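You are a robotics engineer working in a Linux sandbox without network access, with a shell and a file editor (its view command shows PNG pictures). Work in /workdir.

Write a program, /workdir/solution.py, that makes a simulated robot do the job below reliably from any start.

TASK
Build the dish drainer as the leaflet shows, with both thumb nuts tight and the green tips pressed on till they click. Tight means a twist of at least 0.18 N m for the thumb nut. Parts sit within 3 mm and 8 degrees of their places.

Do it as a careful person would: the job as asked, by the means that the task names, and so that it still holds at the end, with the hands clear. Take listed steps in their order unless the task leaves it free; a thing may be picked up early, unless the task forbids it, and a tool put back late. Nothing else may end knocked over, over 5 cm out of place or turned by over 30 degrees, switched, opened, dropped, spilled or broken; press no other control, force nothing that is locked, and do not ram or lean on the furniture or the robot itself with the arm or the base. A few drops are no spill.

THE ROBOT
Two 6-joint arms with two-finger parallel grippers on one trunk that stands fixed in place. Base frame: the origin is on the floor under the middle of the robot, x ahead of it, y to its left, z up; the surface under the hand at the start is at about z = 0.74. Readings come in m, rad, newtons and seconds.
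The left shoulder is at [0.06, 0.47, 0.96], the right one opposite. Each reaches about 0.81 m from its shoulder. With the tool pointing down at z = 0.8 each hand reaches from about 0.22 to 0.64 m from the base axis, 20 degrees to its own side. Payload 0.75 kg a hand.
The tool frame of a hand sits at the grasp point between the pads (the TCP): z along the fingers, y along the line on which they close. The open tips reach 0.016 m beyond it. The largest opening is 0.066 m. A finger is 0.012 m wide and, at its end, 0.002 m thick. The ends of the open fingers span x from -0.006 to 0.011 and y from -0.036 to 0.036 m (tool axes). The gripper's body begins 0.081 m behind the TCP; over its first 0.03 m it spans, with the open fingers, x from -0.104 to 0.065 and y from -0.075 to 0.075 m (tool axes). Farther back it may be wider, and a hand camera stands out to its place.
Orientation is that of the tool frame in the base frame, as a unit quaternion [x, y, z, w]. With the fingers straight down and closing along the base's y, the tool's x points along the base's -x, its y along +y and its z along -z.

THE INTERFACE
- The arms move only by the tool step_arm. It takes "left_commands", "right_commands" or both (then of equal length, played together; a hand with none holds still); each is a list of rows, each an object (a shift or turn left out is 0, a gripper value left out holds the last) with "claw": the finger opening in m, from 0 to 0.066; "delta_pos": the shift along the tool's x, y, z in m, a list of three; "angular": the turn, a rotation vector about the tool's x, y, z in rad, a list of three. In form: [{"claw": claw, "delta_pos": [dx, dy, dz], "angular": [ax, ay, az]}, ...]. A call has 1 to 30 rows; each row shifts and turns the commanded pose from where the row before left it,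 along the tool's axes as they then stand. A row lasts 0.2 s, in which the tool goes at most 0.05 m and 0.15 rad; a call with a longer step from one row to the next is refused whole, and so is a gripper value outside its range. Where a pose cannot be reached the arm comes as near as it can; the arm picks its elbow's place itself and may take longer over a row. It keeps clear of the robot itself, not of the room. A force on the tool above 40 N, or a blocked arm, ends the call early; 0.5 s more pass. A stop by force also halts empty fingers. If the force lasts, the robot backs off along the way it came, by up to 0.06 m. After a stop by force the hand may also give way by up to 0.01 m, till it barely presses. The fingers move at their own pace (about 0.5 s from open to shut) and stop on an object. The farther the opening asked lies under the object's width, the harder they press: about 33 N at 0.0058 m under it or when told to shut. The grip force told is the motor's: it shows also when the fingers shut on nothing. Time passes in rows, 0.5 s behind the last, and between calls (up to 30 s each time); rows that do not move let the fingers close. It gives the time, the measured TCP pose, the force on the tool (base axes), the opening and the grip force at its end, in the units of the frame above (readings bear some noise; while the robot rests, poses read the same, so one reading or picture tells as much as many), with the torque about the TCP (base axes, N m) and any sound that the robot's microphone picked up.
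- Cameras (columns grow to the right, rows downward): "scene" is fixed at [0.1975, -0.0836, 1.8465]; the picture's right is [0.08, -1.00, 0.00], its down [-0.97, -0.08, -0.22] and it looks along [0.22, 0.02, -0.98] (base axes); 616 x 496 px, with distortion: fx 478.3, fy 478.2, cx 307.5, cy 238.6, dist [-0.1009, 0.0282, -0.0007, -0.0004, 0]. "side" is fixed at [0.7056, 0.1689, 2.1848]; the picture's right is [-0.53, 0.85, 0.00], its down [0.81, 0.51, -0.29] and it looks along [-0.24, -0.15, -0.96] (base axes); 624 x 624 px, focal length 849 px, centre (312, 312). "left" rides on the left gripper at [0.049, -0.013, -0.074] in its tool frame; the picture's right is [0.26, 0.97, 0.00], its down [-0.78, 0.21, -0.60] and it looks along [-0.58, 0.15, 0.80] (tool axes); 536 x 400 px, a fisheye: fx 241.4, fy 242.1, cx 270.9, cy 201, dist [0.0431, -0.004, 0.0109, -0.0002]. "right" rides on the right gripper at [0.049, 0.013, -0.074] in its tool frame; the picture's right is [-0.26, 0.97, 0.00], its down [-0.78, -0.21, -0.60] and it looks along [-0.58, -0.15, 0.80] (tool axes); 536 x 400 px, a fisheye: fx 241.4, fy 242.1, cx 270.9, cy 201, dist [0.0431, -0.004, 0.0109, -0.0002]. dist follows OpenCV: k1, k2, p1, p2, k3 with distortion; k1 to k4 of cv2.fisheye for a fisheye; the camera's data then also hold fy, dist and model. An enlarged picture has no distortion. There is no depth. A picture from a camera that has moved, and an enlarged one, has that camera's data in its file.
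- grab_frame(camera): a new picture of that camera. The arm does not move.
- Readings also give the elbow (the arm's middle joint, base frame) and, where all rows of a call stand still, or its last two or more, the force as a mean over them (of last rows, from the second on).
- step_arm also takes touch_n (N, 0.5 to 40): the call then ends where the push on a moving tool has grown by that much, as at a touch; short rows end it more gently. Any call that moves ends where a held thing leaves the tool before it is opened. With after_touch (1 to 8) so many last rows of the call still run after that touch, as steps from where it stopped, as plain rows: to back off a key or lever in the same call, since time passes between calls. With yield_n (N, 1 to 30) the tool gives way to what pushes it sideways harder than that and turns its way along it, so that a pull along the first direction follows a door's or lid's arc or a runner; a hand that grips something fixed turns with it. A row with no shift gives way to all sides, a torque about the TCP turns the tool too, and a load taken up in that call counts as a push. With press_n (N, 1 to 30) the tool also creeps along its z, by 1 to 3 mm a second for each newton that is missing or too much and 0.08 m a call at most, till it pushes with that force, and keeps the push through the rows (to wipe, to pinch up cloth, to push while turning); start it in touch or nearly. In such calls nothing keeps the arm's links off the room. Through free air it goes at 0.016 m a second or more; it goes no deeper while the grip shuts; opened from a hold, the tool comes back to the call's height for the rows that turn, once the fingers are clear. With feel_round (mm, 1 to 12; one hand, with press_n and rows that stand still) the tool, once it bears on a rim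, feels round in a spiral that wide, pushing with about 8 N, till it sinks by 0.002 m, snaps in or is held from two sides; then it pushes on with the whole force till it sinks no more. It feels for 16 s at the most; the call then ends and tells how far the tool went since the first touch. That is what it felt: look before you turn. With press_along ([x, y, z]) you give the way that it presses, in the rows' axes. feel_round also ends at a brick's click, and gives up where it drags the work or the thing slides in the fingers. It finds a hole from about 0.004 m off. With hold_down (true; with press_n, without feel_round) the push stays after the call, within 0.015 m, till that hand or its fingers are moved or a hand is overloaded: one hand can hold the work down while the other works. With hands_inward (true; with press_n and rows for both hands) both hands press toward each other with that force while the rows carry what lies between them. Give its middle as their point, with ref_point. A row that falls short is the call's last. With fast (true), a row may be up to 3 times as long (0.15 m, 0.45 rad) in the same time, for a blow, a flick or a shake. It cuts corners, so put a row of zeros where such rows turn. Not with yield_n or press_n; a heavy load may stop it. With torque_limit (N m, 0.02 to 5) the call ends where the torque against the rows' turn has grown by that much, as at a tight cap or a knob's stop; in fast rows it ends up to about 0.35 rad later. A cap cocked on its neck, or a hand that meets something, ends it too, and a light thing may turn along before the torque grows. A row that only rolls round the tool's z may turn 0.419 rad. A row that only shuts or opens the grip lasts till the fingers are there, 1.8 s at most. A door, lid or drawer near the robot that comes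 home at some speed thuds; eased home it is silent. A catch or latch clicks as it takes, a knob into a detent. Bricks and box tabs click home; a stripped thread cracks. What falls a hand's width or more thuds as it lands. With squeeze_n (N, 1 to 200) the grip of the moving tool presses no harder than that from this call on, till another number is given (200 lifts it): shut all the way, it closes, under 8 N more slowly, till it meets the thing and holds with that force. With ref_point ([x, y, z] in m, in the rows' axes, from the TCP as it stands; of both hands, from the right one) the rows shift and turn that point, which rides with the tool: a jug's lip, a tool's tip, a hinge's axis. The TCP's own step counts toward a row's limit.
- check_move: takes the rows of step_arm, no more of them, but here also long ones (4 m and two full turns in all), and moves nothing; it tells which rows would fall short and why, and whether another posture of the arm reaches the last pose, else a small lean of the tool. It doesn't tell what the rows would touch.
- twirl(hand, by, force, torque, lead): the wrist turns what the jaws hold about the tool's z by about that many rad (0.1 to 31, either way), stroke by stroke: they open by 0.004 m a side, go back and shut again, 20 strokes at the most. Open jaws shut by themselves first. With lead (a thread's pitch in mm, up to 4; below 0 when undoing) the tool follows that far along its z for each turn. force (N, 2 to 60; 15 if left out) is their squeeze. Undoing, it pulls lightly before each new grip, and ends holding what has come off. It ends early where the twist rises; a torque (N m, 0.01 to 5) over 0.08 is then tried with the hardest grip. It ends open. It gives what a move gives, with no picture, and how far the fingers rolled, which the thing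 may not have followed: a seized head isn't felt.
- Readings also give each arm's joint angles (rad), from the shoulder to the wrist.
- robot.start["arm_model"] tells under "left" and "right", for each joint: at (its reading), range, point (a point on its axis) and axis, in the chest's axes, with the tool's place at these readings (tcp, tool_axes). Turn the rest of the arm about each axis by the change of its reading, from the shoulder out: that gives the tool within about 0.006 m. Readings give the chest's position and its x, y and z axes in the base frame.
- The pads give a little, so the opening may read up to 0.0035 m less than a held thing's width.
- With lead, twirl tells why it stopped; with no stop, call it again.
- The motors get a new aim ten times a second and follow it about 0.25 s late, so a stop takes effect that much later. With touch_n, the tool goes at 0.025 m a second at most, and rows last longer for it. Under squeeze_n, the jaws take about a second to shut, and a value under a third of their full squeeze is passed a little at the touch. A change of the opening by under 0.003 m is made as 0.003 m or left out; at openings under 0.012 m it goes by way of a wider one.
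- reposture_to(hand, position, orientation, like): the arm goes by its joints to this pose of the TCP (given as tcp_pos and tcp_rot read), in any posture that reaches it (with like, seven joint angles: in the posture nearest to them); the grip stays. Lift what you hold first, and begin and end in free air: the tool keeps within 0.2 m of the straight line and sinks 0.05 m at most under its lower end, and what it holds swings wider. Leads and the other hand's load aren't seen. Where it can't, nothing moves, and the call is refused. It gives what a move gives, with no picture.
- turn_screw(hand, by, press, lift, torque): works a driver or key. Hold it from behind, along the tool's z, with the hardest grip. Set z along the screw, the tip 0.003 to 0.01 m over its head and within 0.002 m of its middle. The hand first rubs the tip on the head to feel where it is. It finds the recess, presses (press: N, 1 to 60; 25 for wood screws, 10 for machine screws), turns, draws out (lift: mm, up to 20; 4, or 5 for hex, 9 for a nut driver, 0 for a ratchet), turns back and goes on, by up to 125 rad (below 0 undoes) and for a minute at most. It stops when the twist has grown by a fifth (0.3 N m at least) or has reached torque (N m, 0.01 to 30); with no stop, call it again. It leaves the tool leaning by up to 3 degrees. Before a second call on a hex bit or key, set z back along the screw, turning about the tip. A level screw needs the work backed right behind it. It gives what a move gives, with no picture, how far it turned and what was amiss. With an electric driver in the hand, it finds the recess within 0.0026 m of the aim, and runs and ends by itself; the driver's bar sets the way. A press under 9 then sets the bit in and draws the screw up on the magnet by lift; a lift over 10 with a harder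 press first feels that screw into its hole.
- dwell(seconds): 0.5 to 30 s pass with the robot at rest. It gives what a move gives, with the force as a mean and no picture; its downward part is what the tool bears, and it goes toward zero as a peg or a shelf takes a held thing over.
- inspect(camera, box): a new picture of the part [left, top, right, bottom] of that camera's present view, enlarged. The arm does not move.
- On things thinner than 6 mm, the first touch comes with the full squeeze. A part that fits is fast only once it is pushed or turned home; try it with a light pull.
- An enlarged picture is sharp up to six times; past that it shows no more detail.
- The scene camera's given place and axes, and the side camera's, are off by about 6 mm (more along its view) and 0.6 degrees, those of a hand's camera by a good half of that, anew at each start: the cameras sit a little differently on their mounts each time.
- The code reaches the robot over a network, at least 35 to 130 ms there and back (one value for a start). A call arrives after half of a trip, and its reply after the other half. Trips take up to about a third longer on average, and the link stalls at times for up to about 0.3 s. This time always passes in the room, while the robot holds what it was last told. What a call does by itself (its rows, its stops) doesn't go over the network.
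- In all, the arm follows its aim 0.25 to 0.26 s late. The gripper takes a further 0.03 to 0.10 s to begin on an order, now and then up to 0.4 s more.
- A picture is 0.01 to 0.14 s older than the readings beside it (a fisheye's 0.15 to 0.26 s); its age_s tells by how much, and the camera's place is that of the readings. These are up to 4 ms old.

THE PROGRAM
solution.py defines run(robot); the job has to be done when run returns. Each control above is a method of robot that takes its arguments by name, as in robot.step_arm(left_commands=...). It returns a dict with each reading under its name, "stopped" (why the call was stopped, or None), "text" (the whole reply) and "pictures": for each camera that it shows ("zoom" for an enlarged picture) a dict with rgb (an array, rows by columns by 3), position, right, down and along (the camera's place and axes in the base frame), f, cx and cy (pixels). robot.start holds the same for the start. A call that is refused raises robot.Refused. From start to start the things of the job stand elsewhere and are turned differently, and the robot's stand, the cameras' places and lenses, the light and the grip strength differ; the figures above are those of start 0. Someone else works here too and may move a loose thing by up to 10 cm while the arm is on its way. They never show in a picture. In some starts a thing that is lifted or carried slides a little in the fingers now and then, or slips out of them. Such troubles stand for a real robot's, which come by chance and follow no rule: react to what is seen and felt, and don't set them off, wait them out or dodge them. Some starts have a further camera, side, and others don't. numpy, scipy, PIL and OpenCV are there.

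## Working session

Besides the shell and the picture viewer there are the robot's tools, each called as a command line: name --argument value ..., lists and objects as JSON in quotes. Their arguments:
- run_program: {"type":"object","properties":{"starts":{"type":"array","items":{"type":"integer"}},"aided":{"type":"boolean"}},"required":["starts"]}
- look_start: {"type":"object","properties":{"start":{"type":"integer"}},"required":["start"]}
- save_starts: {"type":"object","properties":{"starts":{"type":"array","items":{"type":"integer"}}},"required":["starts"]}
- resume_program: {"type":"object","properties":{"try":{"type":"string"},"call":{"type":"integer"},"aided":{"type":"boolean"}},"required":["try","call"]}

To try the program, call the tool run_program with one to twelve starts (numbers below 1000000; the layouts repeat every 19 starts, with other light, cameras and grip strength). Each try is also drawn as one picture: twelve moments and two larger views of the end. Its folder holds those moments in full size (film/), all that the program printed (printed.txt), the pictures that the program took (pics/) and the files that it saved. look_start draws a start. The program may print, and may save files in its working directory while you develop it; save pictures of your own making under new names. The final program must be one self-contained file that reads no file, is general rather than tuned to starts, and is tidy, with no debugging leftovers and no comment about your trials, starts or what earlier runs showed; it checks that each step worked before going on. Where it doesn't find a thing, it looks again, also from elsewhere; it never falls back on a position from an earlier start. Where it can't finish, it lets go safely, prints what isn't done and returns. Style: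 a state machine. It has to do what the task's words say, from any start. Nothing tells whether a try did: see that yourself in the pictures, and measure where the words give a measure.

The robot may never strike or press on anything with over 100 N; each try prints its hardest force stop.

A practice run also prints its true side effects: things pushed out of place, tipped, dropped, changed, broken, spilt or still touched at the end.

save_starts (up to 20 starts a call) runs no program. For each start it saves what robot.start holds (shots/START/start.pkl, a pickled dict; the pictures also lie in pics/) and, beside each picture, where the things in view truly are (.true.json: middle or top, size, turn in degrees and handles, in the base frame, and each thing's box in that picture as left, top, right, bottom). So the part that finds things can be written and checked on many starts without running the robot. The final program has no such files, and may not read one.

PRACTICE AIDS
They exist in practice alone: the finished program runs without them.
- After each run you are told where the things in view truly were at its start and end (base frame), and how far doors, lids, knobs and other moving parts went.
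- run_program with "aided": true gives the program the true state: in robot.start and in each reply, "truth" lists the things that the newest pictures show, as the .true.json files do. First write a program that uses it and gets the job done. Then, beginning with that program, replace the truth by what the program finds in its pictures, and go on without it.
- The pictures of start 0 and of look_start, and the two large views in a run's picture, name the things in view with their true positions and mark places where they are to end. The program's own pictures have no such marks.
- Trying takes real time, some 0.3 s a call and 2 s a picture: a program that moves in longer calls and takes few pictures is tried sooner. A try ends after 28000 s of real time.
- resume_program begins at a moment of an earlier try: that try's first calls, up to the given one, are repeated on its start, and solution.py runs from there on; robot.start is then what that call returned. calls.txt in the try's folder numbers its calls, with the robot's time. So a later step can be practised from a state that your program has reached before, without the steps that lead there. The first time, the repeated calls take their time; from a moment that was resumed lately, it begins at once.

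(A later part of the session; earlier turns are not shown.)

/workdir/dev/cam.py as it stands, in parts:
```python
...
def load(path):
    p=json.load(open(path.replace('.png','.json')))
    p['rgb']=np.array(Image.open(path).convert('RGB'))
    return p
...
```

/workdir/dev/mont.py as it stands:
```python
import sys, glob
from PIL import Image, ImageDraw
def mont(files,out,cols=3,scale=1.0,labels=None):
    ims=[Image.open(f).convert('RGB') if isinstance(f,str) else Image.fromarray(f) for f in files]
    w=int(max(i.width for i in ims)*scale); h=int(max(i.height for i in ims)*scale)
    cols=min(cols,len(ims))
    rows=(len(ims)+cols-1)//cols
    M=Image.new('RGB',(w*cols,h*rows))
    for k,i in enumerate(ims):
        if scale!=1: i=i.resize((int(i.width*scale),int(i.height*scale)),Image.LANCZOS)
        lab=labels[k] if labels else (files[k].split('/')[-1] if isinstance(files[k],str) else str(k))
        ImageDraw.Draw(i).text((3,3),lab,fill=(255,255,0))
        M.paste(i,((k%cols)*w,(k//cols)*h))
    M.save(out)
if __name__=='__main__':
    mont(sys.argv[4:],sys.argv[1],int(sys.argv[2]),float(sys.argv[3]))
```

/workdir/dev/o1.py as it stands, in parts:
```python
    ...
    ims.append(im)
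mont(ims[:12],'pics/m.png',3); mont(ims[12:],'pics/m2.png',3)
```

```bash
cd /workdir; d=$(ls -d runs/* | tail -1); python3 - <<E
import pickle, numpy as np
np.set_printoptions(precision=1, suppress=True, linewidth=170)
D=pickle.load(open('$d/sys.pkl','rb'))
print(np.mean([d[3] for d in D],0),np.std([d[3] for d in D],0))
try:
    import matplotlib; matplotlib.use('Agg'); import matplotlib.pyplot as plt
    f,ax=plt.subplots(3,2,figsize=(15,10))
    for j in range(6):
        a=ax.flat[j]; a.plot([d[1][j]*1e3 for d in D],'.-'); a.plot([d[2][j]*1e3 for d in D],'.-'); a.plot([(d[1][j]-d[2][j])*1e3 for d in D],'-'); a.grid()
    plt.tight_layout(); plt.savefig('pics/m2.png',dpi=90)
except Exception as e:
    print(e)
    for d in D[:66]: print(d[1][1]*1e3, (d[1]-d[2])*1e3)
E
python3 dev/mont.py pics/m.png 4 .75 $(ls $d/pics/*.png | grep -v /000_)
```

```text
[ 0.2  0.   0.2 -0.   0.3 -0.6 -0.1  0.1 -0.1 -0.1 -0.5 -0.7 -0.1 -0.  -0.5] [0.8 0.9 0.8 0.7 0.7 0.6 0.6 0.5 0.5 0.8 0.8 0.8 1.5 1.6 1.3]
No module named 'matplotlib'
6.000000000000005 [ 0.   1.  -0.2  5.4 -0.3  4.3]
12.00000000000001 [ 1.7 -3.2  2.7  9.2 -0.2 -0.4]
18.000000000000014 [ 1.3  2.7 -3.  12.   2.5 -0.1]
24.00000000000002 [-0.1  1.4 -2.  13.6  0.1  0.5]
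30.00000000000003 [ 1.2  0.2  1.  12.5 -4.8 -2.2]
30.00000000000003 [ 0.7 -0.5  2.8 12.6 -5.5 -2.5]
30.00000000000003 [ 0.7 -1.   3.2 12.6 -5.6 -2.5]
30.00000000000003 [ 0.6 -1.1  3.3 12.6 -5.5 -2.5]
33.00000000000003 [ 0.3 -0.6  0.1 13.9 -3.8 -1.5]
36.00000000000003 [ 1.1  0.9 -2.2  9.1 -2.5 -0.3]
39.000000000000036 [ 2.3  2.7 -4.1 10.2 -1.9  1.3]
42.000000000000036 [ 1.6  2.3 -5.2 12.3  0.8  2.8]
45.00000000000004 [ 1.2  3.9 -7.  14.3  2.1  3.4]
48.00000000000004 [ 2.2  4.6 -8.1  9.8  3.7 -1.7]
45.00000000000004 [ 1.1  1.  -4.   8.3  1.  -3.2]
42.000000000000036 [ 0.  -2.4  2.1 10.5 -2.9 -6.2]
39.000000000000036 [-1.1 -6.   5.9  9.5 -6.2 -7.9]
36.00000000000003 [-1.9 -9.1  9.   7.8 -7.6 -8.1]
33.00000000000003 [ -2.5 -12.1  12.    6.5  -9.1  -9.4]
30.00000000000003 [ -2.5 -14.9   6.1   6.3  -1.5  -3.2]
27.000000000000025 [ -1.8 -17.3   6.9   4.8  -3.3  -2.8]
24.00000000000002 [ -0.9 -20.2   9.8   3.5  -4.3  -2.4]
21.000000000000018 [ -0.3 -23.2  12.5   1.9  -5.7  -2.6]
18.000000000000014 [  0.4 -25.3   9.8   6.8  -4.5  -2. ]
15.000000000000014 [ -0.9 -27.8  11.4   6.8  -4.9  -3.8]
12.00000000000001 [ -1.8 -30.1  13.7   5.3  -6.6  -5.2]
9.000000000000007 [  0.4 -30.1  11.2   3.2  -7.2  -6.1]
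6.000000000000005 [ -0.7 -27.9   8.3   2.5  -4.8   0.8]
3.0000000000000027 [  1.4 -28.2  10.4   8.3  -6.    2.5]
0.0 [  0.4 -31.   13.3   6.8 -10.    1. ]
0.0 [  0.1 -30.   12.9   8.4  -8.5   0.7]
0.0 [  0.1 -29.6  12.4   8.9  -8.    0.6]
1.4999999999999458 [  0.6 -26.7  10.1   9.5  -6.4   1.4]
2.9999999999998916 [  1.2 -24.9   8.6  10.3  -5.9   2.2]
4.4999999999998375 [ -0.4 -23.3   7.   11.2  -3.4   1.5]
5.999999999999783 [  0.1 -21.7   5.5  12.   -2.1   2.2]
7.499999999999729 [ -0.3 -19.3   3.   13.6  -0.5   1.3]
8.999999999999675 [  0.2 -17.7   1.9  13.8   0.7   2.1]
10.49999999999962 [  0.5 -15.9   0.7   7.3   0.9   4.7]
11.999999999999567 [  0.8 -14.6   0.3   8.5   1.4   5.3]
13.499999999999513 [  1.5 -12.9  -1.2   8.8   2.4   6.2]
14.999999999999458 [  1.7 -10.8  -2.3   9.8   2.9   6.8]
16.499999999999403 [ 1.9 -9.2 -0.7 10.5 -3.  -1.2]
17.99999999999935 [ 2.2 -8.  -1.  11.2 -2.9 -0.5]
19.499999999999297 [ 2.4 -6.5 -2.3 11.8 -2.1  0.1]
20.99999999999924 [ 0.8 -5.  -3.4 12.3 -1.2 -1.1]
22.499999999999186 [ 1.2 -3.3 -4.6 13.  -0.6 -0.4]
23.999999999999133 [ 1.1 -1.9 -0.8 13.9  0.  -1.9]
25.49999999999908 [ 1.1 -0.7 -1.2 14.4  0.2 -1.4]
26.999999999999027 [ 2.   0.9  1.2  8.5 -2.8  0.2]
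28.49999999999897 [ 2.6  2.   0.7  9.3 -2.5  1. ]
29.999999999998916 [ 2.3  1.9 -0.6  9.9 -1.5  2.2]
31.499999999998863 [ 1.7  3.6 -2.4 10.  -0.5  2.6]
32.999999999998806 [ 2.2  4.6 -3.1 10.8 -0.2  3.3]
34.49999999999876 [ 2.6  5.5 -4.1 11.5  0.5  4. ]
35.9999999999987 [ 0.6  1.6  0.3 12.9 -4.3  3.1]
11.999999999998678 [ -1.3 -23.   15.    3.3 -11.2  -4.8]
11.999999999998678 [ -1.2 -22.6  14.5   3.3 -11.1  -4.8]
11.999999999998678 [ -0.9 -21.9  14.    3.1 -11.1  -4.6]
35.9999999999987 [-0.9  2.2 -4.9 14.8 -2.1  2. ]
35.9999999999987 [-1.   2.  -4.8 14.7 -1.9  1.9]
35.9999999999987 [-1.1  2.  -4.7 14.7 -1.8  1.9]
-1.3322676295501878e-12 [ -0.5 -29.1  14.3   3.3 -11.6   0.9]
35.9999999999987 [ 1.3  2.  -1.3  8.7 -1.6  4.4]
-1.3322676295501878e-12 [ -1.2 -32.   18.6   5.1 -15.1   1.3]
35.9999999999987 [ 0.4  3.1 -3.  11.3 -1.7  4.6]
```

View /workdir/pics/m.png

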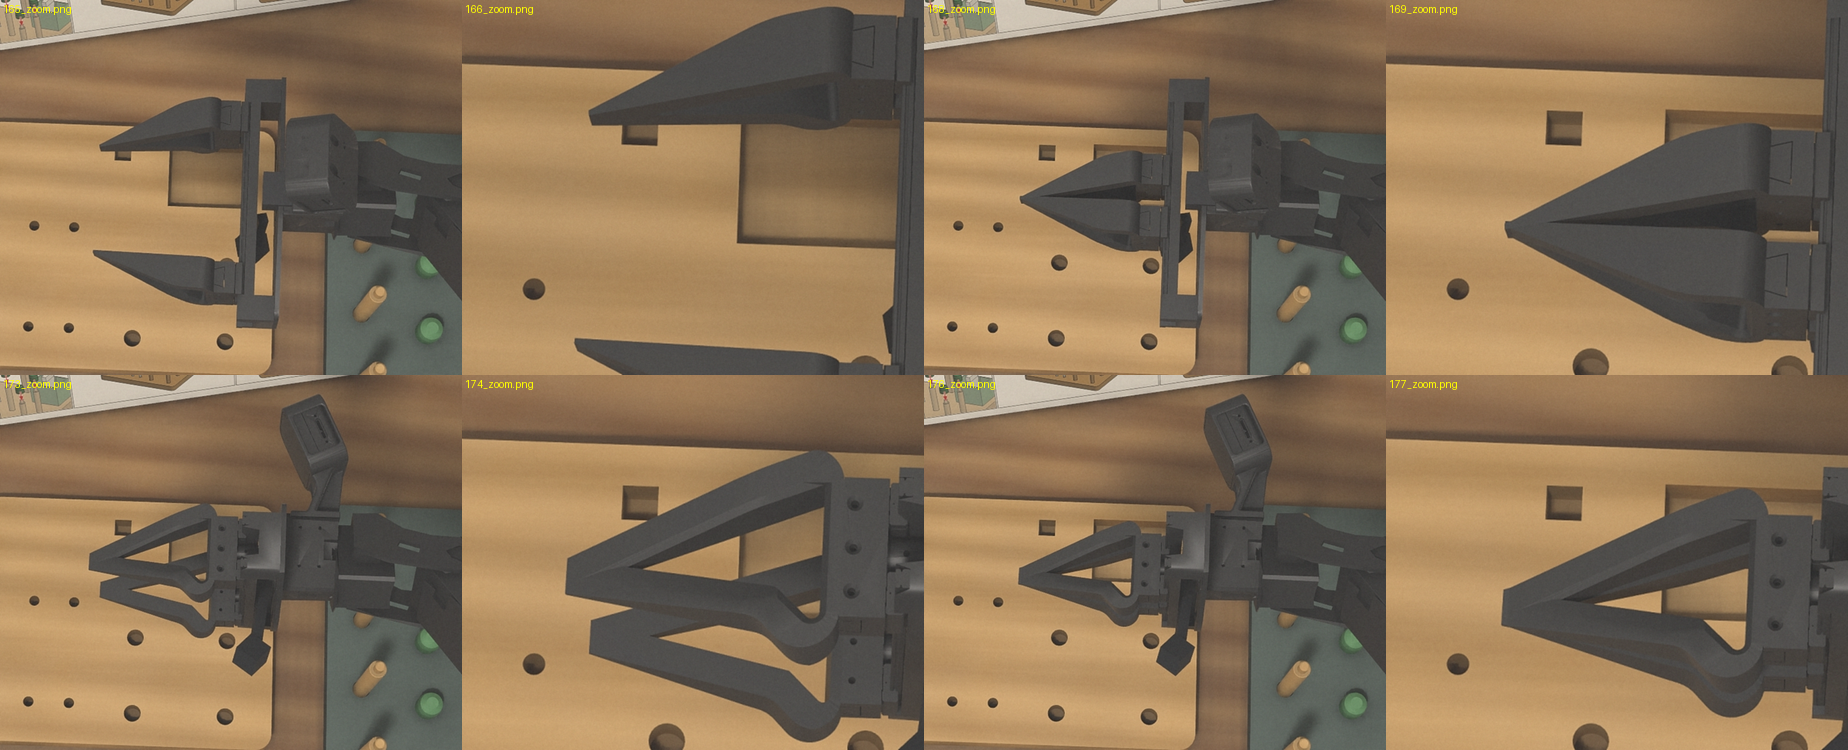

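```bash
cd /workdir; ls; ls dev runs; cat dev/v0.py; cat dev/k1.py; cat dev/exp.py; cat dev/mont.py
```

```text
dev
pics
runs
shots
solution.py
start0
dev:
__pycache__
a1.pkl
a1.py
a2.py
a3.py
cam.py
exp.py
k1.py
kin0.py
mont.py
o1.py
o2.py
v0.py

runs:
002_start0
003_start0
004_start0
005_start0
005_start1
005_start3
006_start0
import numpy as np, cv2, pickle
from scipy.spatial.transform import Rotation as Ro
np.set_printoptions(precision=2, suppress=True, linewidth=170)
MM=1e-3
def rot(v): return Ro.from_rotvec(v).as_matrix()
def rotvec(R): return Ro.from_matrix(R).as_rotvec()
def pose(p=(0,0,0),R=None):
    T=np.eye(4); T[:3,3]=p
    if R is not None: T[:3,:3]=R
    return T
def inv(T): return pose(-T[:3,:3].T@T[:3,3],T[:3,:3].T)
def at(T,P): return np.asarray(P,float)@T[:3,:3].T+T[:3,3]
def unit(v): return v/np.maximum(np.linalg.norm(v,axis=-1,keepdims=True),1e-12)
class View:
    def __init__(s,p):
        s.rgb=p['rgb']; s.h,s.w=s.rgb.shape[:2]
        u,_,vt=np.linalg.svd(np.array([p['right'],p['down'],p['along']],float).T)
        s.T=pose(p['position'],u@vt); s.Ti=inv(s.T)
        s.f=p['f']; s.fy=p.get('fy',s.f); s.c=np.array([p['cx'],p['cy']]); s.model=p.get('model'); s.k=p.get('dist')
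        s.log=np.log(cv2.GaussianBlur(s.rgb.astype(np.float32),(0,0),.7)+12)
    def px(s,P):
        X=at(s.Ti,P)
        if s.model=='fisheye':
            r=np.hypot(X[...,0],X[...,1]); th=np.arctan2(r,X[...,2]); k=s.k; t2=th*th
            g=th*(1+t2*(k[0]+t2*(k[1]+t2*(k[2]+t2*k[3]))))/np.maximum(r,1e-12)
            x,y=X[...,0]*g,X[...,1]*g
        else:
            z=np.maximum(X[...,2],1e-3); x,y=X[...,0]/z,X[...,1]/z
            if s.model:
                k1,k2,p1,p2,k3=s.k; r2=x*x+y*y; g=1+r2*(k1+r2*(k2+r2*k3))
                x,y=x*g+2*p1*x*y+p2*(r2+2*x*x),y*g+p1*(r2+2*y*y)+2*p2*x*y
        return np.stack([s.f*x,s.fy*y],-1)+s.c
def circ(c,r,n,sign):
    a=np.arange(n)*2*np.pi/n; d=np.stack([np.cos(a),np.sin(a),0*a],1)
    return np.hstack([np.array(c)+r*d,np.stack([-d[:,1],d[:,0],0*a],1),d*sign])
def line(a,b,n,side):
    a,b=np.array(a,float),np.array(b,float); t=(np.arange(n)+.5)/n
    return np.hstack([a+(b-a)*t[:,None],np.tile(unit(b-a),(n,1)),np.tile(side,(n,1))])
def rect(c,w,h,step,sign,r=0):
    o=[];x,y,z=c
    for s in(-1,1):
        o.append(line((x-w/2+r,y+s*h/2,z),(x+w/2-r,y+s*h/2,z),max(3,int(w/step)),(0,s*sign,0)))
        o.append(line((x+s*w/2,y-h/2+r,z),(x+s*w/2,y+h/2-r,z),max(3,int(h/step)),(s*sign,0,0)))
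    return np.vstack(o)
HOOPH=[(u,v) for u in(-145,-110,-75,-40,-5) for v in(15,-75)]
PEGH=[(50,-15),(130,-15),(50,-82),(130,-82)]
def base_model():
    o=[circ((u,v,0),4.55,12,1) for u,v in HOOPH]+[circ((u,v,0),7.3,16,1) for u,v in PEGH]
    o+=[rect((u,85,0),14.6,14.6,3,1,1) for u in(-150,35)]+[rect((115,66,0),77,57,6,1,2),rect((0,0,0),340,220,8,-1,14)]
    E=np.vstack(o); E[:,:3]*=MM; return E
def measure(v,E,T,L,w):
    P=at(T,E[:,:3]); uv=v.px(P)
    t=unit(v.px(P+E[:,3:6]@T[:3,:3].T*1e-4)-uv); n=np.stack([t[:,1],-t[:,0]],1)
    n*=np.sign(((v.px(P+E[:,6:9]@T[:3,:3].T*1e-4)-uv)*n).sum(1))[:,None]
    ok=(uv[:,0]>3)&(uv[:,1]>3)&(uv[:,0]<v.w-4)&(uv[:,1]<v.h-4)
    if v.model=='fisheye': ok&=np.linalg.norm(uv-v.c,axis=1)<270
    s=np.arange(-L-2,L+2.01,.5)
    G=(uv[:,None]+s[None,:,None]*n[:,None]).astype(np.float32)
    I=cv2.remap(v.log,G[...,0],G[...,1],cv2.INTER_LINEAR,borderMode=cv2.BORDER_REPLICATE)
    lin=np.exp(I)@np.float32([1,1,1]); p=I@np.float32(w)
    g=(lin[:,4:]-lin[:,:-4])/lin.max(1,keepdims=True); ss=s[2:-2]
    pk=(g[:,1:-1]>=g[:,:-2])&(g[:,1:-1]>g[:,2:])&(g[:,1:-1]>.04)
    den=g[:,:-2]-2*g[:,1:-1]+g[:,2:]
    off=ss[1:-1]+.25*(g[:,:-2]-g[:,2:])/np.where(np.abs(den)>1e-9,den,-1)
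    sc=np.where(pk,np.minimum(g[:,1:-1],.15)*np.exp(-.5*(off/(L*.6))**2),0)
    k=sc.argmax(1); i=np.arange(len(k))
    return P,uv,n,off[i,k],ok&(sc[i,k]>0),ok
def fit(v,E,T,Ls=(12,8,6,4,3,2,2)):
    for L in Ls:
        P,uv,n,d,ok,vis=measure(v,E,T,L,(1,1,1))
        c=T[:3,3]; J=np.zeros((len(P),6))
        for a in range(3):
            e=np.eye(3)[a]
            J[:,a]=((v.px(P+e*1e-5)-uv)*n).sum(1)/1e-5
            J[:,3+a]=((v.px(P+np.cross(e,P-c)*1e-4)-uv)*n).sum(1)/1e-4
        x=np.zeros(6)
        for it in range(6):
            r=d-J@x; w=ok/(1+(r/max(L*.25*.8**it,.3))**2)**2
            x=np.linalg.solve(J.T@(J*w[:,None])+np.diag([1e3]*3+[10]*3),J.T@(w*d))
        T=pose(c+x[:3],rot(x[3:])@T[:3,:3])
    good=ok&(np.abs(r)<.7)
    return T,good.sum(),vis.sum(),np.sqrt(np.mean(r[good]**2)) if good.any() else 9
def search(v,E,T0,rng,n=12,sa=.04,sp=.008):
    best=None
    for k in range(n):
        c=v.T[:3,3]+v.T[:3,2]*.09
        D=pose(c+rng.normal(size=3)*sp*(k>0),rot(rng.normal(size=3)*sa*(k>0)))@pose(-c)
        r=fit(v,E,D@T0)
        if best is None or r[1]>best[1]: best=r
        if best[1]>.55*best[2] and k>=1: break
    return best
def draw(v,E,T,sc=1):
    im=cv2.resize(v.rgb,None,fx=sc,fy=sc,interpolation=cv2.INTER_CUBIC)
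    for u in v.px(at(T,E[:,:3])):
        u=(u+.5)*sc-.5
        if np.abs(u).max()<5000: cv2.circle(im,(int(u[0]*16),int(u[1]*16)),12,(255,0,0),-1,cv2.LINE_AA,4)
    return im
from v0 import *
def Rx(a): c,s=np.cos(a),np.sin(a); return np.array([[1,0,0],[0,c,-s],[0,s,c]])
def Ry(a): c,s=np.cos(a),np.sin(a); return np.array([[c,0,s],[0,1,0],[-s,0,c]])
def Rz(a): c,s=np.cos(a),np.sin(a); return np.array([[c,-s,0],[s,c,0],[0,0,1]])
DOWN=np.diag([-1.,1,-1])
UP=np.array([.05955,0,.3]); FORE=.3; HAND=.1998
SH={'left':np.array([.06,.47,.96]),'right':np.array([.06,-.47,.96])}
SG={'left':np.array([-1,1,1,-1,1,-1]),'right':np.ones(6)}
def chain(S,q):
    R1=Rz(q[0]); R2=R1@Ry(q[1]); E=S+R2@UP; R3=R1@Ry(q[1]+q[2]); W=E+R3[:,2]*FORE
    R4=R3@Rz(q[3]); R=R4@Ry(q[4])@Rz(q[5])
    return pose(W+R[:,2]*HAND,R),np.array([[0,0,1],R1[:,1],R1[:,1],R3[:,2],R4[:,1],R[:,2]]),np.array([S,S,E,W,W,W])
def fk(S,q): return chain(S,q)[0]
def ik(S,T,seed):
    w=T[:3,3]-T[:3,2]*HAND-S; a=np.arctan2(w[1],w[0]); d=np.linalg.norm(w); L=np.linalg.norm(UP); off=np.arctan2(UP[0],UP[2])
    c=(d*d-L*L-FORE**2)/(2*L*FORE)
    if abs(c)>1: return None
    b=np.arccos(c); q2=np.arccos(w[2]/d)-np.arctan2(FORE*np.sin(b),L+FORE*np.cos(b))-off; q3=b+off
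    R=(Rz(a)@Ry(q2+q3)).T@T[:3,:3]
    q=np.array([a,q2,q3,np.arctan2(R[1,2],R[0,2]),np.arccos(np.clip(R[2,2],-1,1)),np.arctan2(R[2,1],-R[2,0])])
    o=[q,q*[1,1,1,1,-1,1]+[0,0,0,np.pi,0,np.pi]]
    o=[seed+(x-seed+np.pi)%(2*np.pi)-np.pi for x in o]
    return min(o,key=lambda x:np.abs(x-seed).sum())
def readq(h,r):
    q0=np.array(r[h+'_joint angles'])[[0,1,3,4,5,6]]*SG[h]
    T,A,P=chain(SH[h],q0)
    J=np.vstack([np.eye(6)/6e-4,np.cross(A,T[:3,3]-P).T/1e-4,A.T/7e-4,(np.cross(A,P[2]-P)*(np.arange(6)<2)[:,None]).T/2e-4])
    e=np.r_[np.zeros(6),(r[h+'_tcp_pos']-T[:3,3])/1e-4,rotvec(Ro.from_quat(r[h+'_tcp_rot']).as_matrix()@T[:3,:3].T)/7e-4,(r[h+'_elbow']-P[2])/2e-4]
    x=np.linalg.lstsq(J,e,rcond=None)[0]
    readq.res=e-J@x
    return q0+x
import numpy as np, time, pickle, os, sys
from scipy.spatial.transform import Rotation as Ro
from PIL import Image
np.set_printoptions(precision=2, suppress=True)
DOWN=np.diag([-1.,1,-1])
def rv(v): return Ro.from_rotvec(v).as_matrix()
def Rz(a): return rv([0,0,np.radians(a)])
def Ry(a): return rv([0,np.radians(a),0])
def Rx(a): return rv([np.radians(a),0,0])
class X:
    def __init__(s,robot):
        s.robot=robot; s.r=robot.start; s.log=[]
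        s.cmd={h:s.meas(h) for h in('left','right')}
    def meas(s,h): return np.array(s.r[h+'_tcp_pos']),Ro.from_quat(s.r[h+'_tcp_rot']).as_matrix()
    def go(s,h,p=None,R=None,claw=None,step=.03,quiet=False,hold=0,**kw):
        p0,R0=s.cmd[h]; p=p0 if p is None else np.array(p,float); R=R0 if R is None else R
        v=Ro.from_matrix(R0.T@R).as_rotvec()
        n=max(1,int(np.ceil(max(np.linalg.norm(p-p0)/step,np.linalg.norm(v)/.13))))
        rows=[]
        for i in range(n):
            Ri=R0@rv(v*i/n)
            rows.append({'delta_pos':(Ri.T@(p-p0)/n).tolist(),'angular':(v/n).tolist()})
        rows+=[{'delta_pos':[0,0,0]} for _ in range(hold)]
        if claw is not None:
            for r in rows: r['claw']=claw
        for k in range(0,len(rows),30):
            r=s.robot.step_arm(**{h+'_commands':rows[k:k+30]},**kw)
        s.cmd[h]=(p,R); s.r=r
        pm,Rm=s.meas(h)
        if not quiet: print(h,n,'t',r['clock'],'at',pm*1e3,'err mm',(pm-p)*1e3,'deg',np.degrees(Ro.from_matrix(Rm@R.T).as_rotvec()),'F',r[h+'_wrist_force'],'w',r[h+'_width'],r[h+'_grip_force'],r['stopped'])
        return r
    def shot(s,h,tag,box=None):
        r=s.robot.grab_frame(camera=h) if box is None else s.robot.inspect(camera=h,box=[int(b) for b in box])
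        p=r['pictures'][h if box is None else 'zoom']
        s.log.append((tag,h,p,{k:v for k,v in s.r.items() if k not in('pictures','text')},box))
        return p
    def save(s): pickle.dump(s.log,open('log.pkl','wb'))
import sys, glob
from PIL import Image, ImageDraw
def mont(files,out,cols=3,scale=1.0,labels=None):
    ims=[Image.open(f).convert('RGB') if isinstance(f,str) else Image.fromarray(f) for f in files]
    w=int(max(i.width for i in ims)*scale); h=int(max(i.height for i in ims)*scale)
    cols=min(cols,len(ims))
    rows=(len(ims)+cols-1)//cols
    M=Image.new('RGB',(w*cols,h*rows))
    for k,i in enumerate(ims):
        if scale!=1: i=i.resize((int(i.width*scale),int(i.height*scale)),Image.LANCZOS)
        lab=labels[k] if labels else (files[k].split('/')[-1] if isinstance(files[k],str) else str(k))
        ImageDraw.Draw(i).text((3,3),lab,fill=(255,255,0))
        M.paste(i,((k%cols)*w,(k//cols)*h))
    M.save(out)
if __name__=='__main__':
    mont(sys.argv[4:],sys.argv[1],int(sys.argv[2]),float(sys.argv[3]))
```

```bash
cd /workdir; cat solution.py; cat dev/a2.py; cat dev/cam.py
```

```text
import sys; sys.path.insert(0,'/workdir/dev')
from exp import X
import exp
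from k1 import *
def run(robot):
    x=X(robot); go=x.go; shot=x.shot
    rng=np.random.default_rng(1)
    go('left',[.3,.45,1.08],DOWN); h='right'
    D=[]
    for p in ([.42,-.1,.9],[.40,-.33,.95]):
        go(h,p,DOWN,hold=2)
        q0=ik(SH[h],pose(*x.cmd[h]),readq(h,x.r))
        amp=np.array([1,3,3,1.5,1.5,1.5])*1e-3
        seq=[2]*5+[0]*3+[1]*6+[-1]*16+[0]*2+[.5]*24+[-8,0,0,8,0,0,-12,12,-12,12]
        qc=q0.copy()
        for s in seq:
            qc=qc+s*amp*[1,1,-1,1,1,1]
            T=fk(SH[h],qc); go(h,T[:3,3],T[:3,:3],quiet=True,hold=1)
            D.append((x.r['clock'],qc-q0,readq(h,x.r)-q0,readq.res.copy(),x.r[h+'_wrist_force']))
    pickle.dump(D,open('sys.pkl','wb'))
    go(h,[.45,-.25,1.05],Rx(.8)@Rz(np.pi/2)@DOWN)
    for R in (Rx(np.pi/2)@Rz(np.pi/2)@DOWN,Rx(np.pi/2)@DOWN):
        go(h,[.42,-.05,1.1],R,hold=2)
        for w in (.066,0):
            go(h,claw=w,hold=3)
            p=robot.start['pictures']['scene']; v=View(p); c=v.px(np.array([.42,-.11,1.1]))
            shot('scene','g',[c[0]-80,c[1]-70,c[0]+80,c[1]+70])
            c=v.px(np.array([.42,-.06,1.1]))
            shot('scene','g2',[c[0]-40,c[1]-30,c[0]+40,c[1]+30])
    x.save()
import sys; sys.path.insert(0,'dev')
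from v0 import *
from scipy.optimize import least_squares
out=pickle.load(open('dev/a1.pkl','rb'))
JI=[0,1,3,4,5,6]
def mk(am,chest):
    a=np.array(am['axis'])[JI]; a=unit(a); p=np.array(am['point'])[JI]+chest; q0=np.array(am['at'])[JI]
    u,_,vt=np.linalg.svd(np.array(am['tool_axes']).T)
    M=pose(np.array(am['tcp'])+chest,u@vt)
    def fk(q,full=False):
        T=np.eye(4); A=[];P=[]
        for i in range(6):
            A.append(T[:3,:3]@a[i]); P.append(at(T,p[i]))
            R=rot(a[i]*(q[i]-q0[i])); T=T@pose(p[i]-R@p[i],R)
        return (T@M,np.array(A),np.array(P)) if full else T@M
    return fk
for (st,h),D in out.items():
    d0=pickle.load(open(f'shots/{st}/start.pkl','rb'))
    fk=mk(d0['arm_model'][h],np.array([0,0,.96]))
    D=[d for d in D if d['g']>.45*d['n']]
    e=np.array([np.r_[(fk(d['q'][JI])[:3,3]-d['T'][:3,3])*1e3,np.degrees(rotvec(fk(d['q'][JI])[:3,:3]@d['T'][:3,:3].T))] for d in D])
    mt=np.array([np.r_[(inv(d['T'])@d['cam'])[:3,3]*1e3,np.degrees(rotvec((inv(d['T'])@d['cam'])[:3,:3]))] for d in D])
    print(st,h,len(D),'fk-read',e.mean(0),e.std(0),'mount',mt.mean(0),mt.std(0))
    def res(x,mode):
        r=[]
        for d in D:
            q=d['q'][JI]; T,A,P=fk(q,True)
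            dq=x[:6].copy()
            if mode>=1:
                g=np.array([0,0,-1.])
                ms=[((P[1]+P[2])/2,1.,2),((P[2]+P[4])/2,.8,3),(P[4]+(T[:3,3]-P[4])*.45,.9,6)]
                tau=np.array([sum(m*9.8*A[j]@np.cross(c-P[j],g) for c,m,k in ms if j<k) for j in range(6)])
                dq[[1,2,3,4]]+=x[15:19]*tau[[1,2,3,4]]
            if mode>=2:
                Jm=np.hstack([np.cross(A,T[:3,3]-P),A]); tq=Jm@np.r_[d['F'],d['M']]
                dq+=x[19:25]*tq
            C=pose(x[12:15]*[1,1,0],rot([0,0,x[14]]))@fk(q+dq)@inv(T)@d['cam']@pose(x[6:9],rot(x[9:12]))
            tip=np.array([0,0,.12])
            r+=[(at(C,tip)-at(d['camtrue'],tip))*1e3,np.degrees(rotvec(C[:3,:3]@d['camtrue'][:3,:3].T))*3]
        pr=x/np.r_[[.06]*6,[.003]*3,[.005]*3,.001,.001,.01,[.01]*4,[.01]*6]
        return np.r_[np.concatenate(r),pr*.3]
    for mode in(0,1,2):
        s=least_squares(res,np.zeros(25),args=(mode,),x_scale=.01)
        r=s.fun[:-25].reshape(-1,6)/[1,1,1,3,3,3]
        print('  ',mode,'rms',r.std(0),'dq',np.degrees(s.x[:6]),'mount',s.x[6:9]*1e3,np.degrees(s.x[9:12]),'sag',np.degrees(s.x[15:19]),np.degrees(s.x[19:]) if mode==2 else '')
import numpy as np, cv2, json, pickle
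from scipy.spatial.transform import Rotation as Ro
from PIL import Image
np.set_printoptions(precision=4, suppress=True, linewidth=160)
def load(path):
    p=json.load(open(path.replace('.png','.json')))
    p['rgb']=np.array(Image.open(path).convert('RGB'))
    return p
def camR(p):
    R=np.array([p['right'],p['down'],p['along']],float).T
    u,_,vt=np.linalg.svd(R); return u@vt
def proj_c(p,X):
    X=np.atleast_2d(X); f=p['f']; fy=p.get('fy',f); m=p.get('model')
    if m=='fisheye':
        r=np.hypot(X[:,0],X[:,1]); th=np.arctan2(r,X[:,2]); k=p['dist']; t2=th*th
        s=th*(1+t2*(k[0]+t2*(k[1]+t2*(k[2]+t2*k[3]))))/np.maximum(r,1e-12)
        x,y=X[:,0]*s,X[:,1]*s
    else:
        x,y=X[:,0]/X[:,2],X[:,1]/X[:,2]
        if m:
            k1,k2,p1,p2,k3=p['dist']; r2=x*x+y*y; s=1+r2*(k1+r2*(k2+r2*k3))
            x,y=x*s+2*p1*x*y+p2*(r2+2*x*x),y*s+p1*(r2+2*y*y)+2*p2*x*y
    return np.stack([f*x+p['cx'],fy*y+p['cy']],1)
def proj(p,P): return proj_c(p,(np.atleast_2d(P)-np.array(p['position']))@camR(p))
def ortho(p,z,x0,x1,y0,y1,res):
    xs=np.arange(x1,x0,-res); ys=np.arange(y1,y0,-res)
    X,Y=np.meshgrid(xs,ys,indexing='ij')
    uv=proj(p,np.stack([X.ravel(),Y.ravel(),np.full(X.size,z)],1)).astype(np.float32)
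    return cv2.remap(p['rgb'],uv[:,0].reshape(X.shape),uv[:,1].reshape(X.shape),cv2.INTER_LINEAR)
```

View /workdir/start0/pics/000_scene.png

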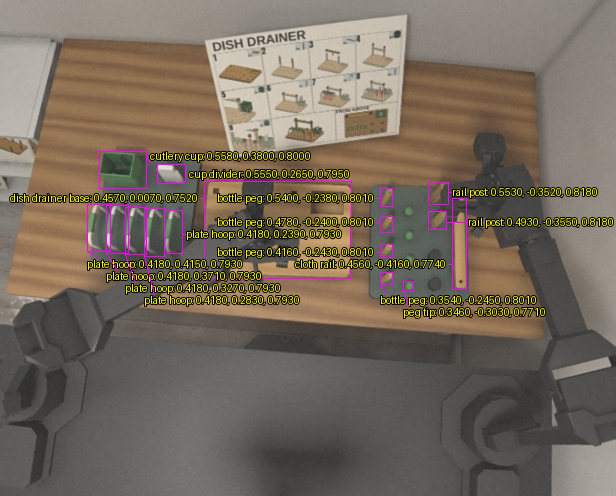

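```bash
cd /workdir; ls runs/003_start0/pics runs/002_start0/pics runs/004_start0/pics pics| grep -v json | head -80; cat shots/0/pics/000_scene.true.json | head -c 3000
```

```text
pics:
all0.png
all12.png
all18.png
all6.png
leaf.png
m.png
m2.png

runs/002_start0/pics:
000_left.png
000_right.png
000_scene.png
000_side.png
001_zoom.png
002_zoom.png
003_zoom.png
004_zoom.png
005_zoom.png

runs/003_start0/pics:
000_left.png
000_right.png
000_scene.png
000_side.png
021_left.png
023_left.png
025_left.png
027_right.png
028_zoom.png
029_zoom.png
032_right.png
034_right.png
036_right.png
042_scene.png
043_side.png
044_zoom.png
045_zoom.png
046_zoom.png
047_zoom.png
048_zoom.png
049_zoom.png
050_zoom.png
051_zoom.png

runs/004_start0/pics:
000_left.png
000_right.png
000_scene.png
000_side.png
004_right.png
005_zoom.png
007_right.png
008_zoom.png
010_right.png
011_zoom.png
027_right.png
028_zoom.png
{"time_s": 0.0, "things": [{"name": "dish drainer base", "centre": [0.457, 0.007, 0.752], "size": [0.34, 0.22, 0.025], "yaw": -87.0, "tilt": 0, "foot_top_z": [0.74, 0.765], "box": [204, 181, 351, 278]}, {"name": "plate hoop", "centre": [0.418, 0.415, 0.793], "size": [0.012, 0.1, 0.096], "yaw": -90.0, "tilt": 0, "foot_top_z": [0.745, 0.841], "box": [87, 204, 110, 251]}, {"name": "plate hoop", "centre": [0.418, 0.371, 0.793], "size": [0.012, 0.1, 0.096], "yaw": -90.0, "tilt": 0, "foot_top_z": [0.745, 0.841], "box": [106, 205, 128, 253]}, {"name": "plate hoop", "centre": [0.418, 0.327, 0.793], "size": [0.012, 0.1, 0.096], "yaw": -90.0, "tilt": 0, "foot_top_z": [0.745, 0.841], "box": [125, 207, 146, 254]}, {"name": "plate hoop", "centre": [0.418, 0.283, 0.793], "size": [0.012, 0.1, 0.096], "yaw": -90.0, "tilt": 0, "foot_top_z": [0.745, 0.841], "box": [144, 208, 164, 256]}, {"name": "plate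 hoop", "centre": [0.418, 0.239, 0.793], "size": [0.012, 0.1, 0.096], "yaw": -90.0, "tilt": 0, "foot_top_z": [0.745, 0.841], "box": [164, 210, 182, 253]}, {"name": "bottle peg", "centre": [0.354, -0.245, 0.801], "size": [0.014, 0.014, 0.112], "yaw": -88.0, "tilt": 0, "foot_top_z": [0.745, 0.857], "box": [380, 272, 392, 284]}, {"name": "bottle peg", "centre": [0.416, -0.243, 0.801], "size": [0.014, 0.014, 0.112], "yaw": -88.0, "tilt": 0, "foot_top_z": [0.745, 0.857], "box": [380, 244, 392, 257]}, {"name": "bottle peg", "centre": [0.478, -0.24, 0.801], "size": [0.014, 0.014, 0.112], "yaw": -88.0, "tilt": 0, "foot_top_z": [0.745, 0.857], "box": [380, 216, 392, 232]}, {"name": "bottle peg", "centre": [0.54, -0.238, 0.801], "size": [0.014, 0.014, 0.112], "yaw": -88.0, "tilt": 0, "foot_top_z": [0.745, 0.857], "box": [380, 188, 392, 206]}, {"name": "rail post", "centre": [0.553, -0.352, 0.818], "size": [0.014, 0.014, 0.146], "yaw": -88.0, "tilt": 0, "foot_top_z": [0.745, 0.891], "box": [428, 182, 448, 204]}, {"name": "rail post", "centre": [0.493, -0.355, 0.818], "size": [0.014, 0.014, 0.146], "yaw": -88.0, "tilt": 0, "foot_top_z": [0.745, 0.891], "box": [428, 211, 446, 229]}, {"name": "cloth rail", "centre": [0.456, -0.416, 0.774], "size": [0.215, 0.024, 0.012], "yaw": 2.0, "tilt": 0, "foot_top_z": [0.768, 0.78], "box": [452, 198, 466, 289]}, {"name": "cutlery cup", "centre": [0.558, 0.38, 0.8], "size": [0.076, 0.056, 0.08], "yaw": -90.0, "tilt": 0, "foot_top_z": [0.76, 0.84], "box": [99, 151, 146, 188]}, {"name": "cup divider", "centre": [0.555, 0.265, 0.795], "size": [0.012, 0.049, 0.1], "yaw": 0.0, "tilt": 2, "foot_top_z": [0.745, 0.845], "box": [157, 164, 185, 183]}, {"name": "peg tip", "centre": [0.346, -0.303, 0.771], "size": [0.021, 0.021, 0.023], "yaw": -88.0, "tilt":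 0, "foot_top_z": [0.76, 0.783], "box": [403, 281, 413, 291]}]}
```

```bash
cd /workdir; R=runs/003_start0/pics; python3 dev/mont.py pics/m.png 3 0.9 $R/021_left.png $R/023_left.png $R/025_left.png $R/027_right.png $R/028_zoom.png $R/029_zoom.png $R/032_right.png $R/034_right.png $R/036_right.png;  python3 dev/mont.py pics/m2.png 4 0.7 $R/04[4-9]_zoom.png $R/05[01]_zoom.png
```

```text
(no output)
```

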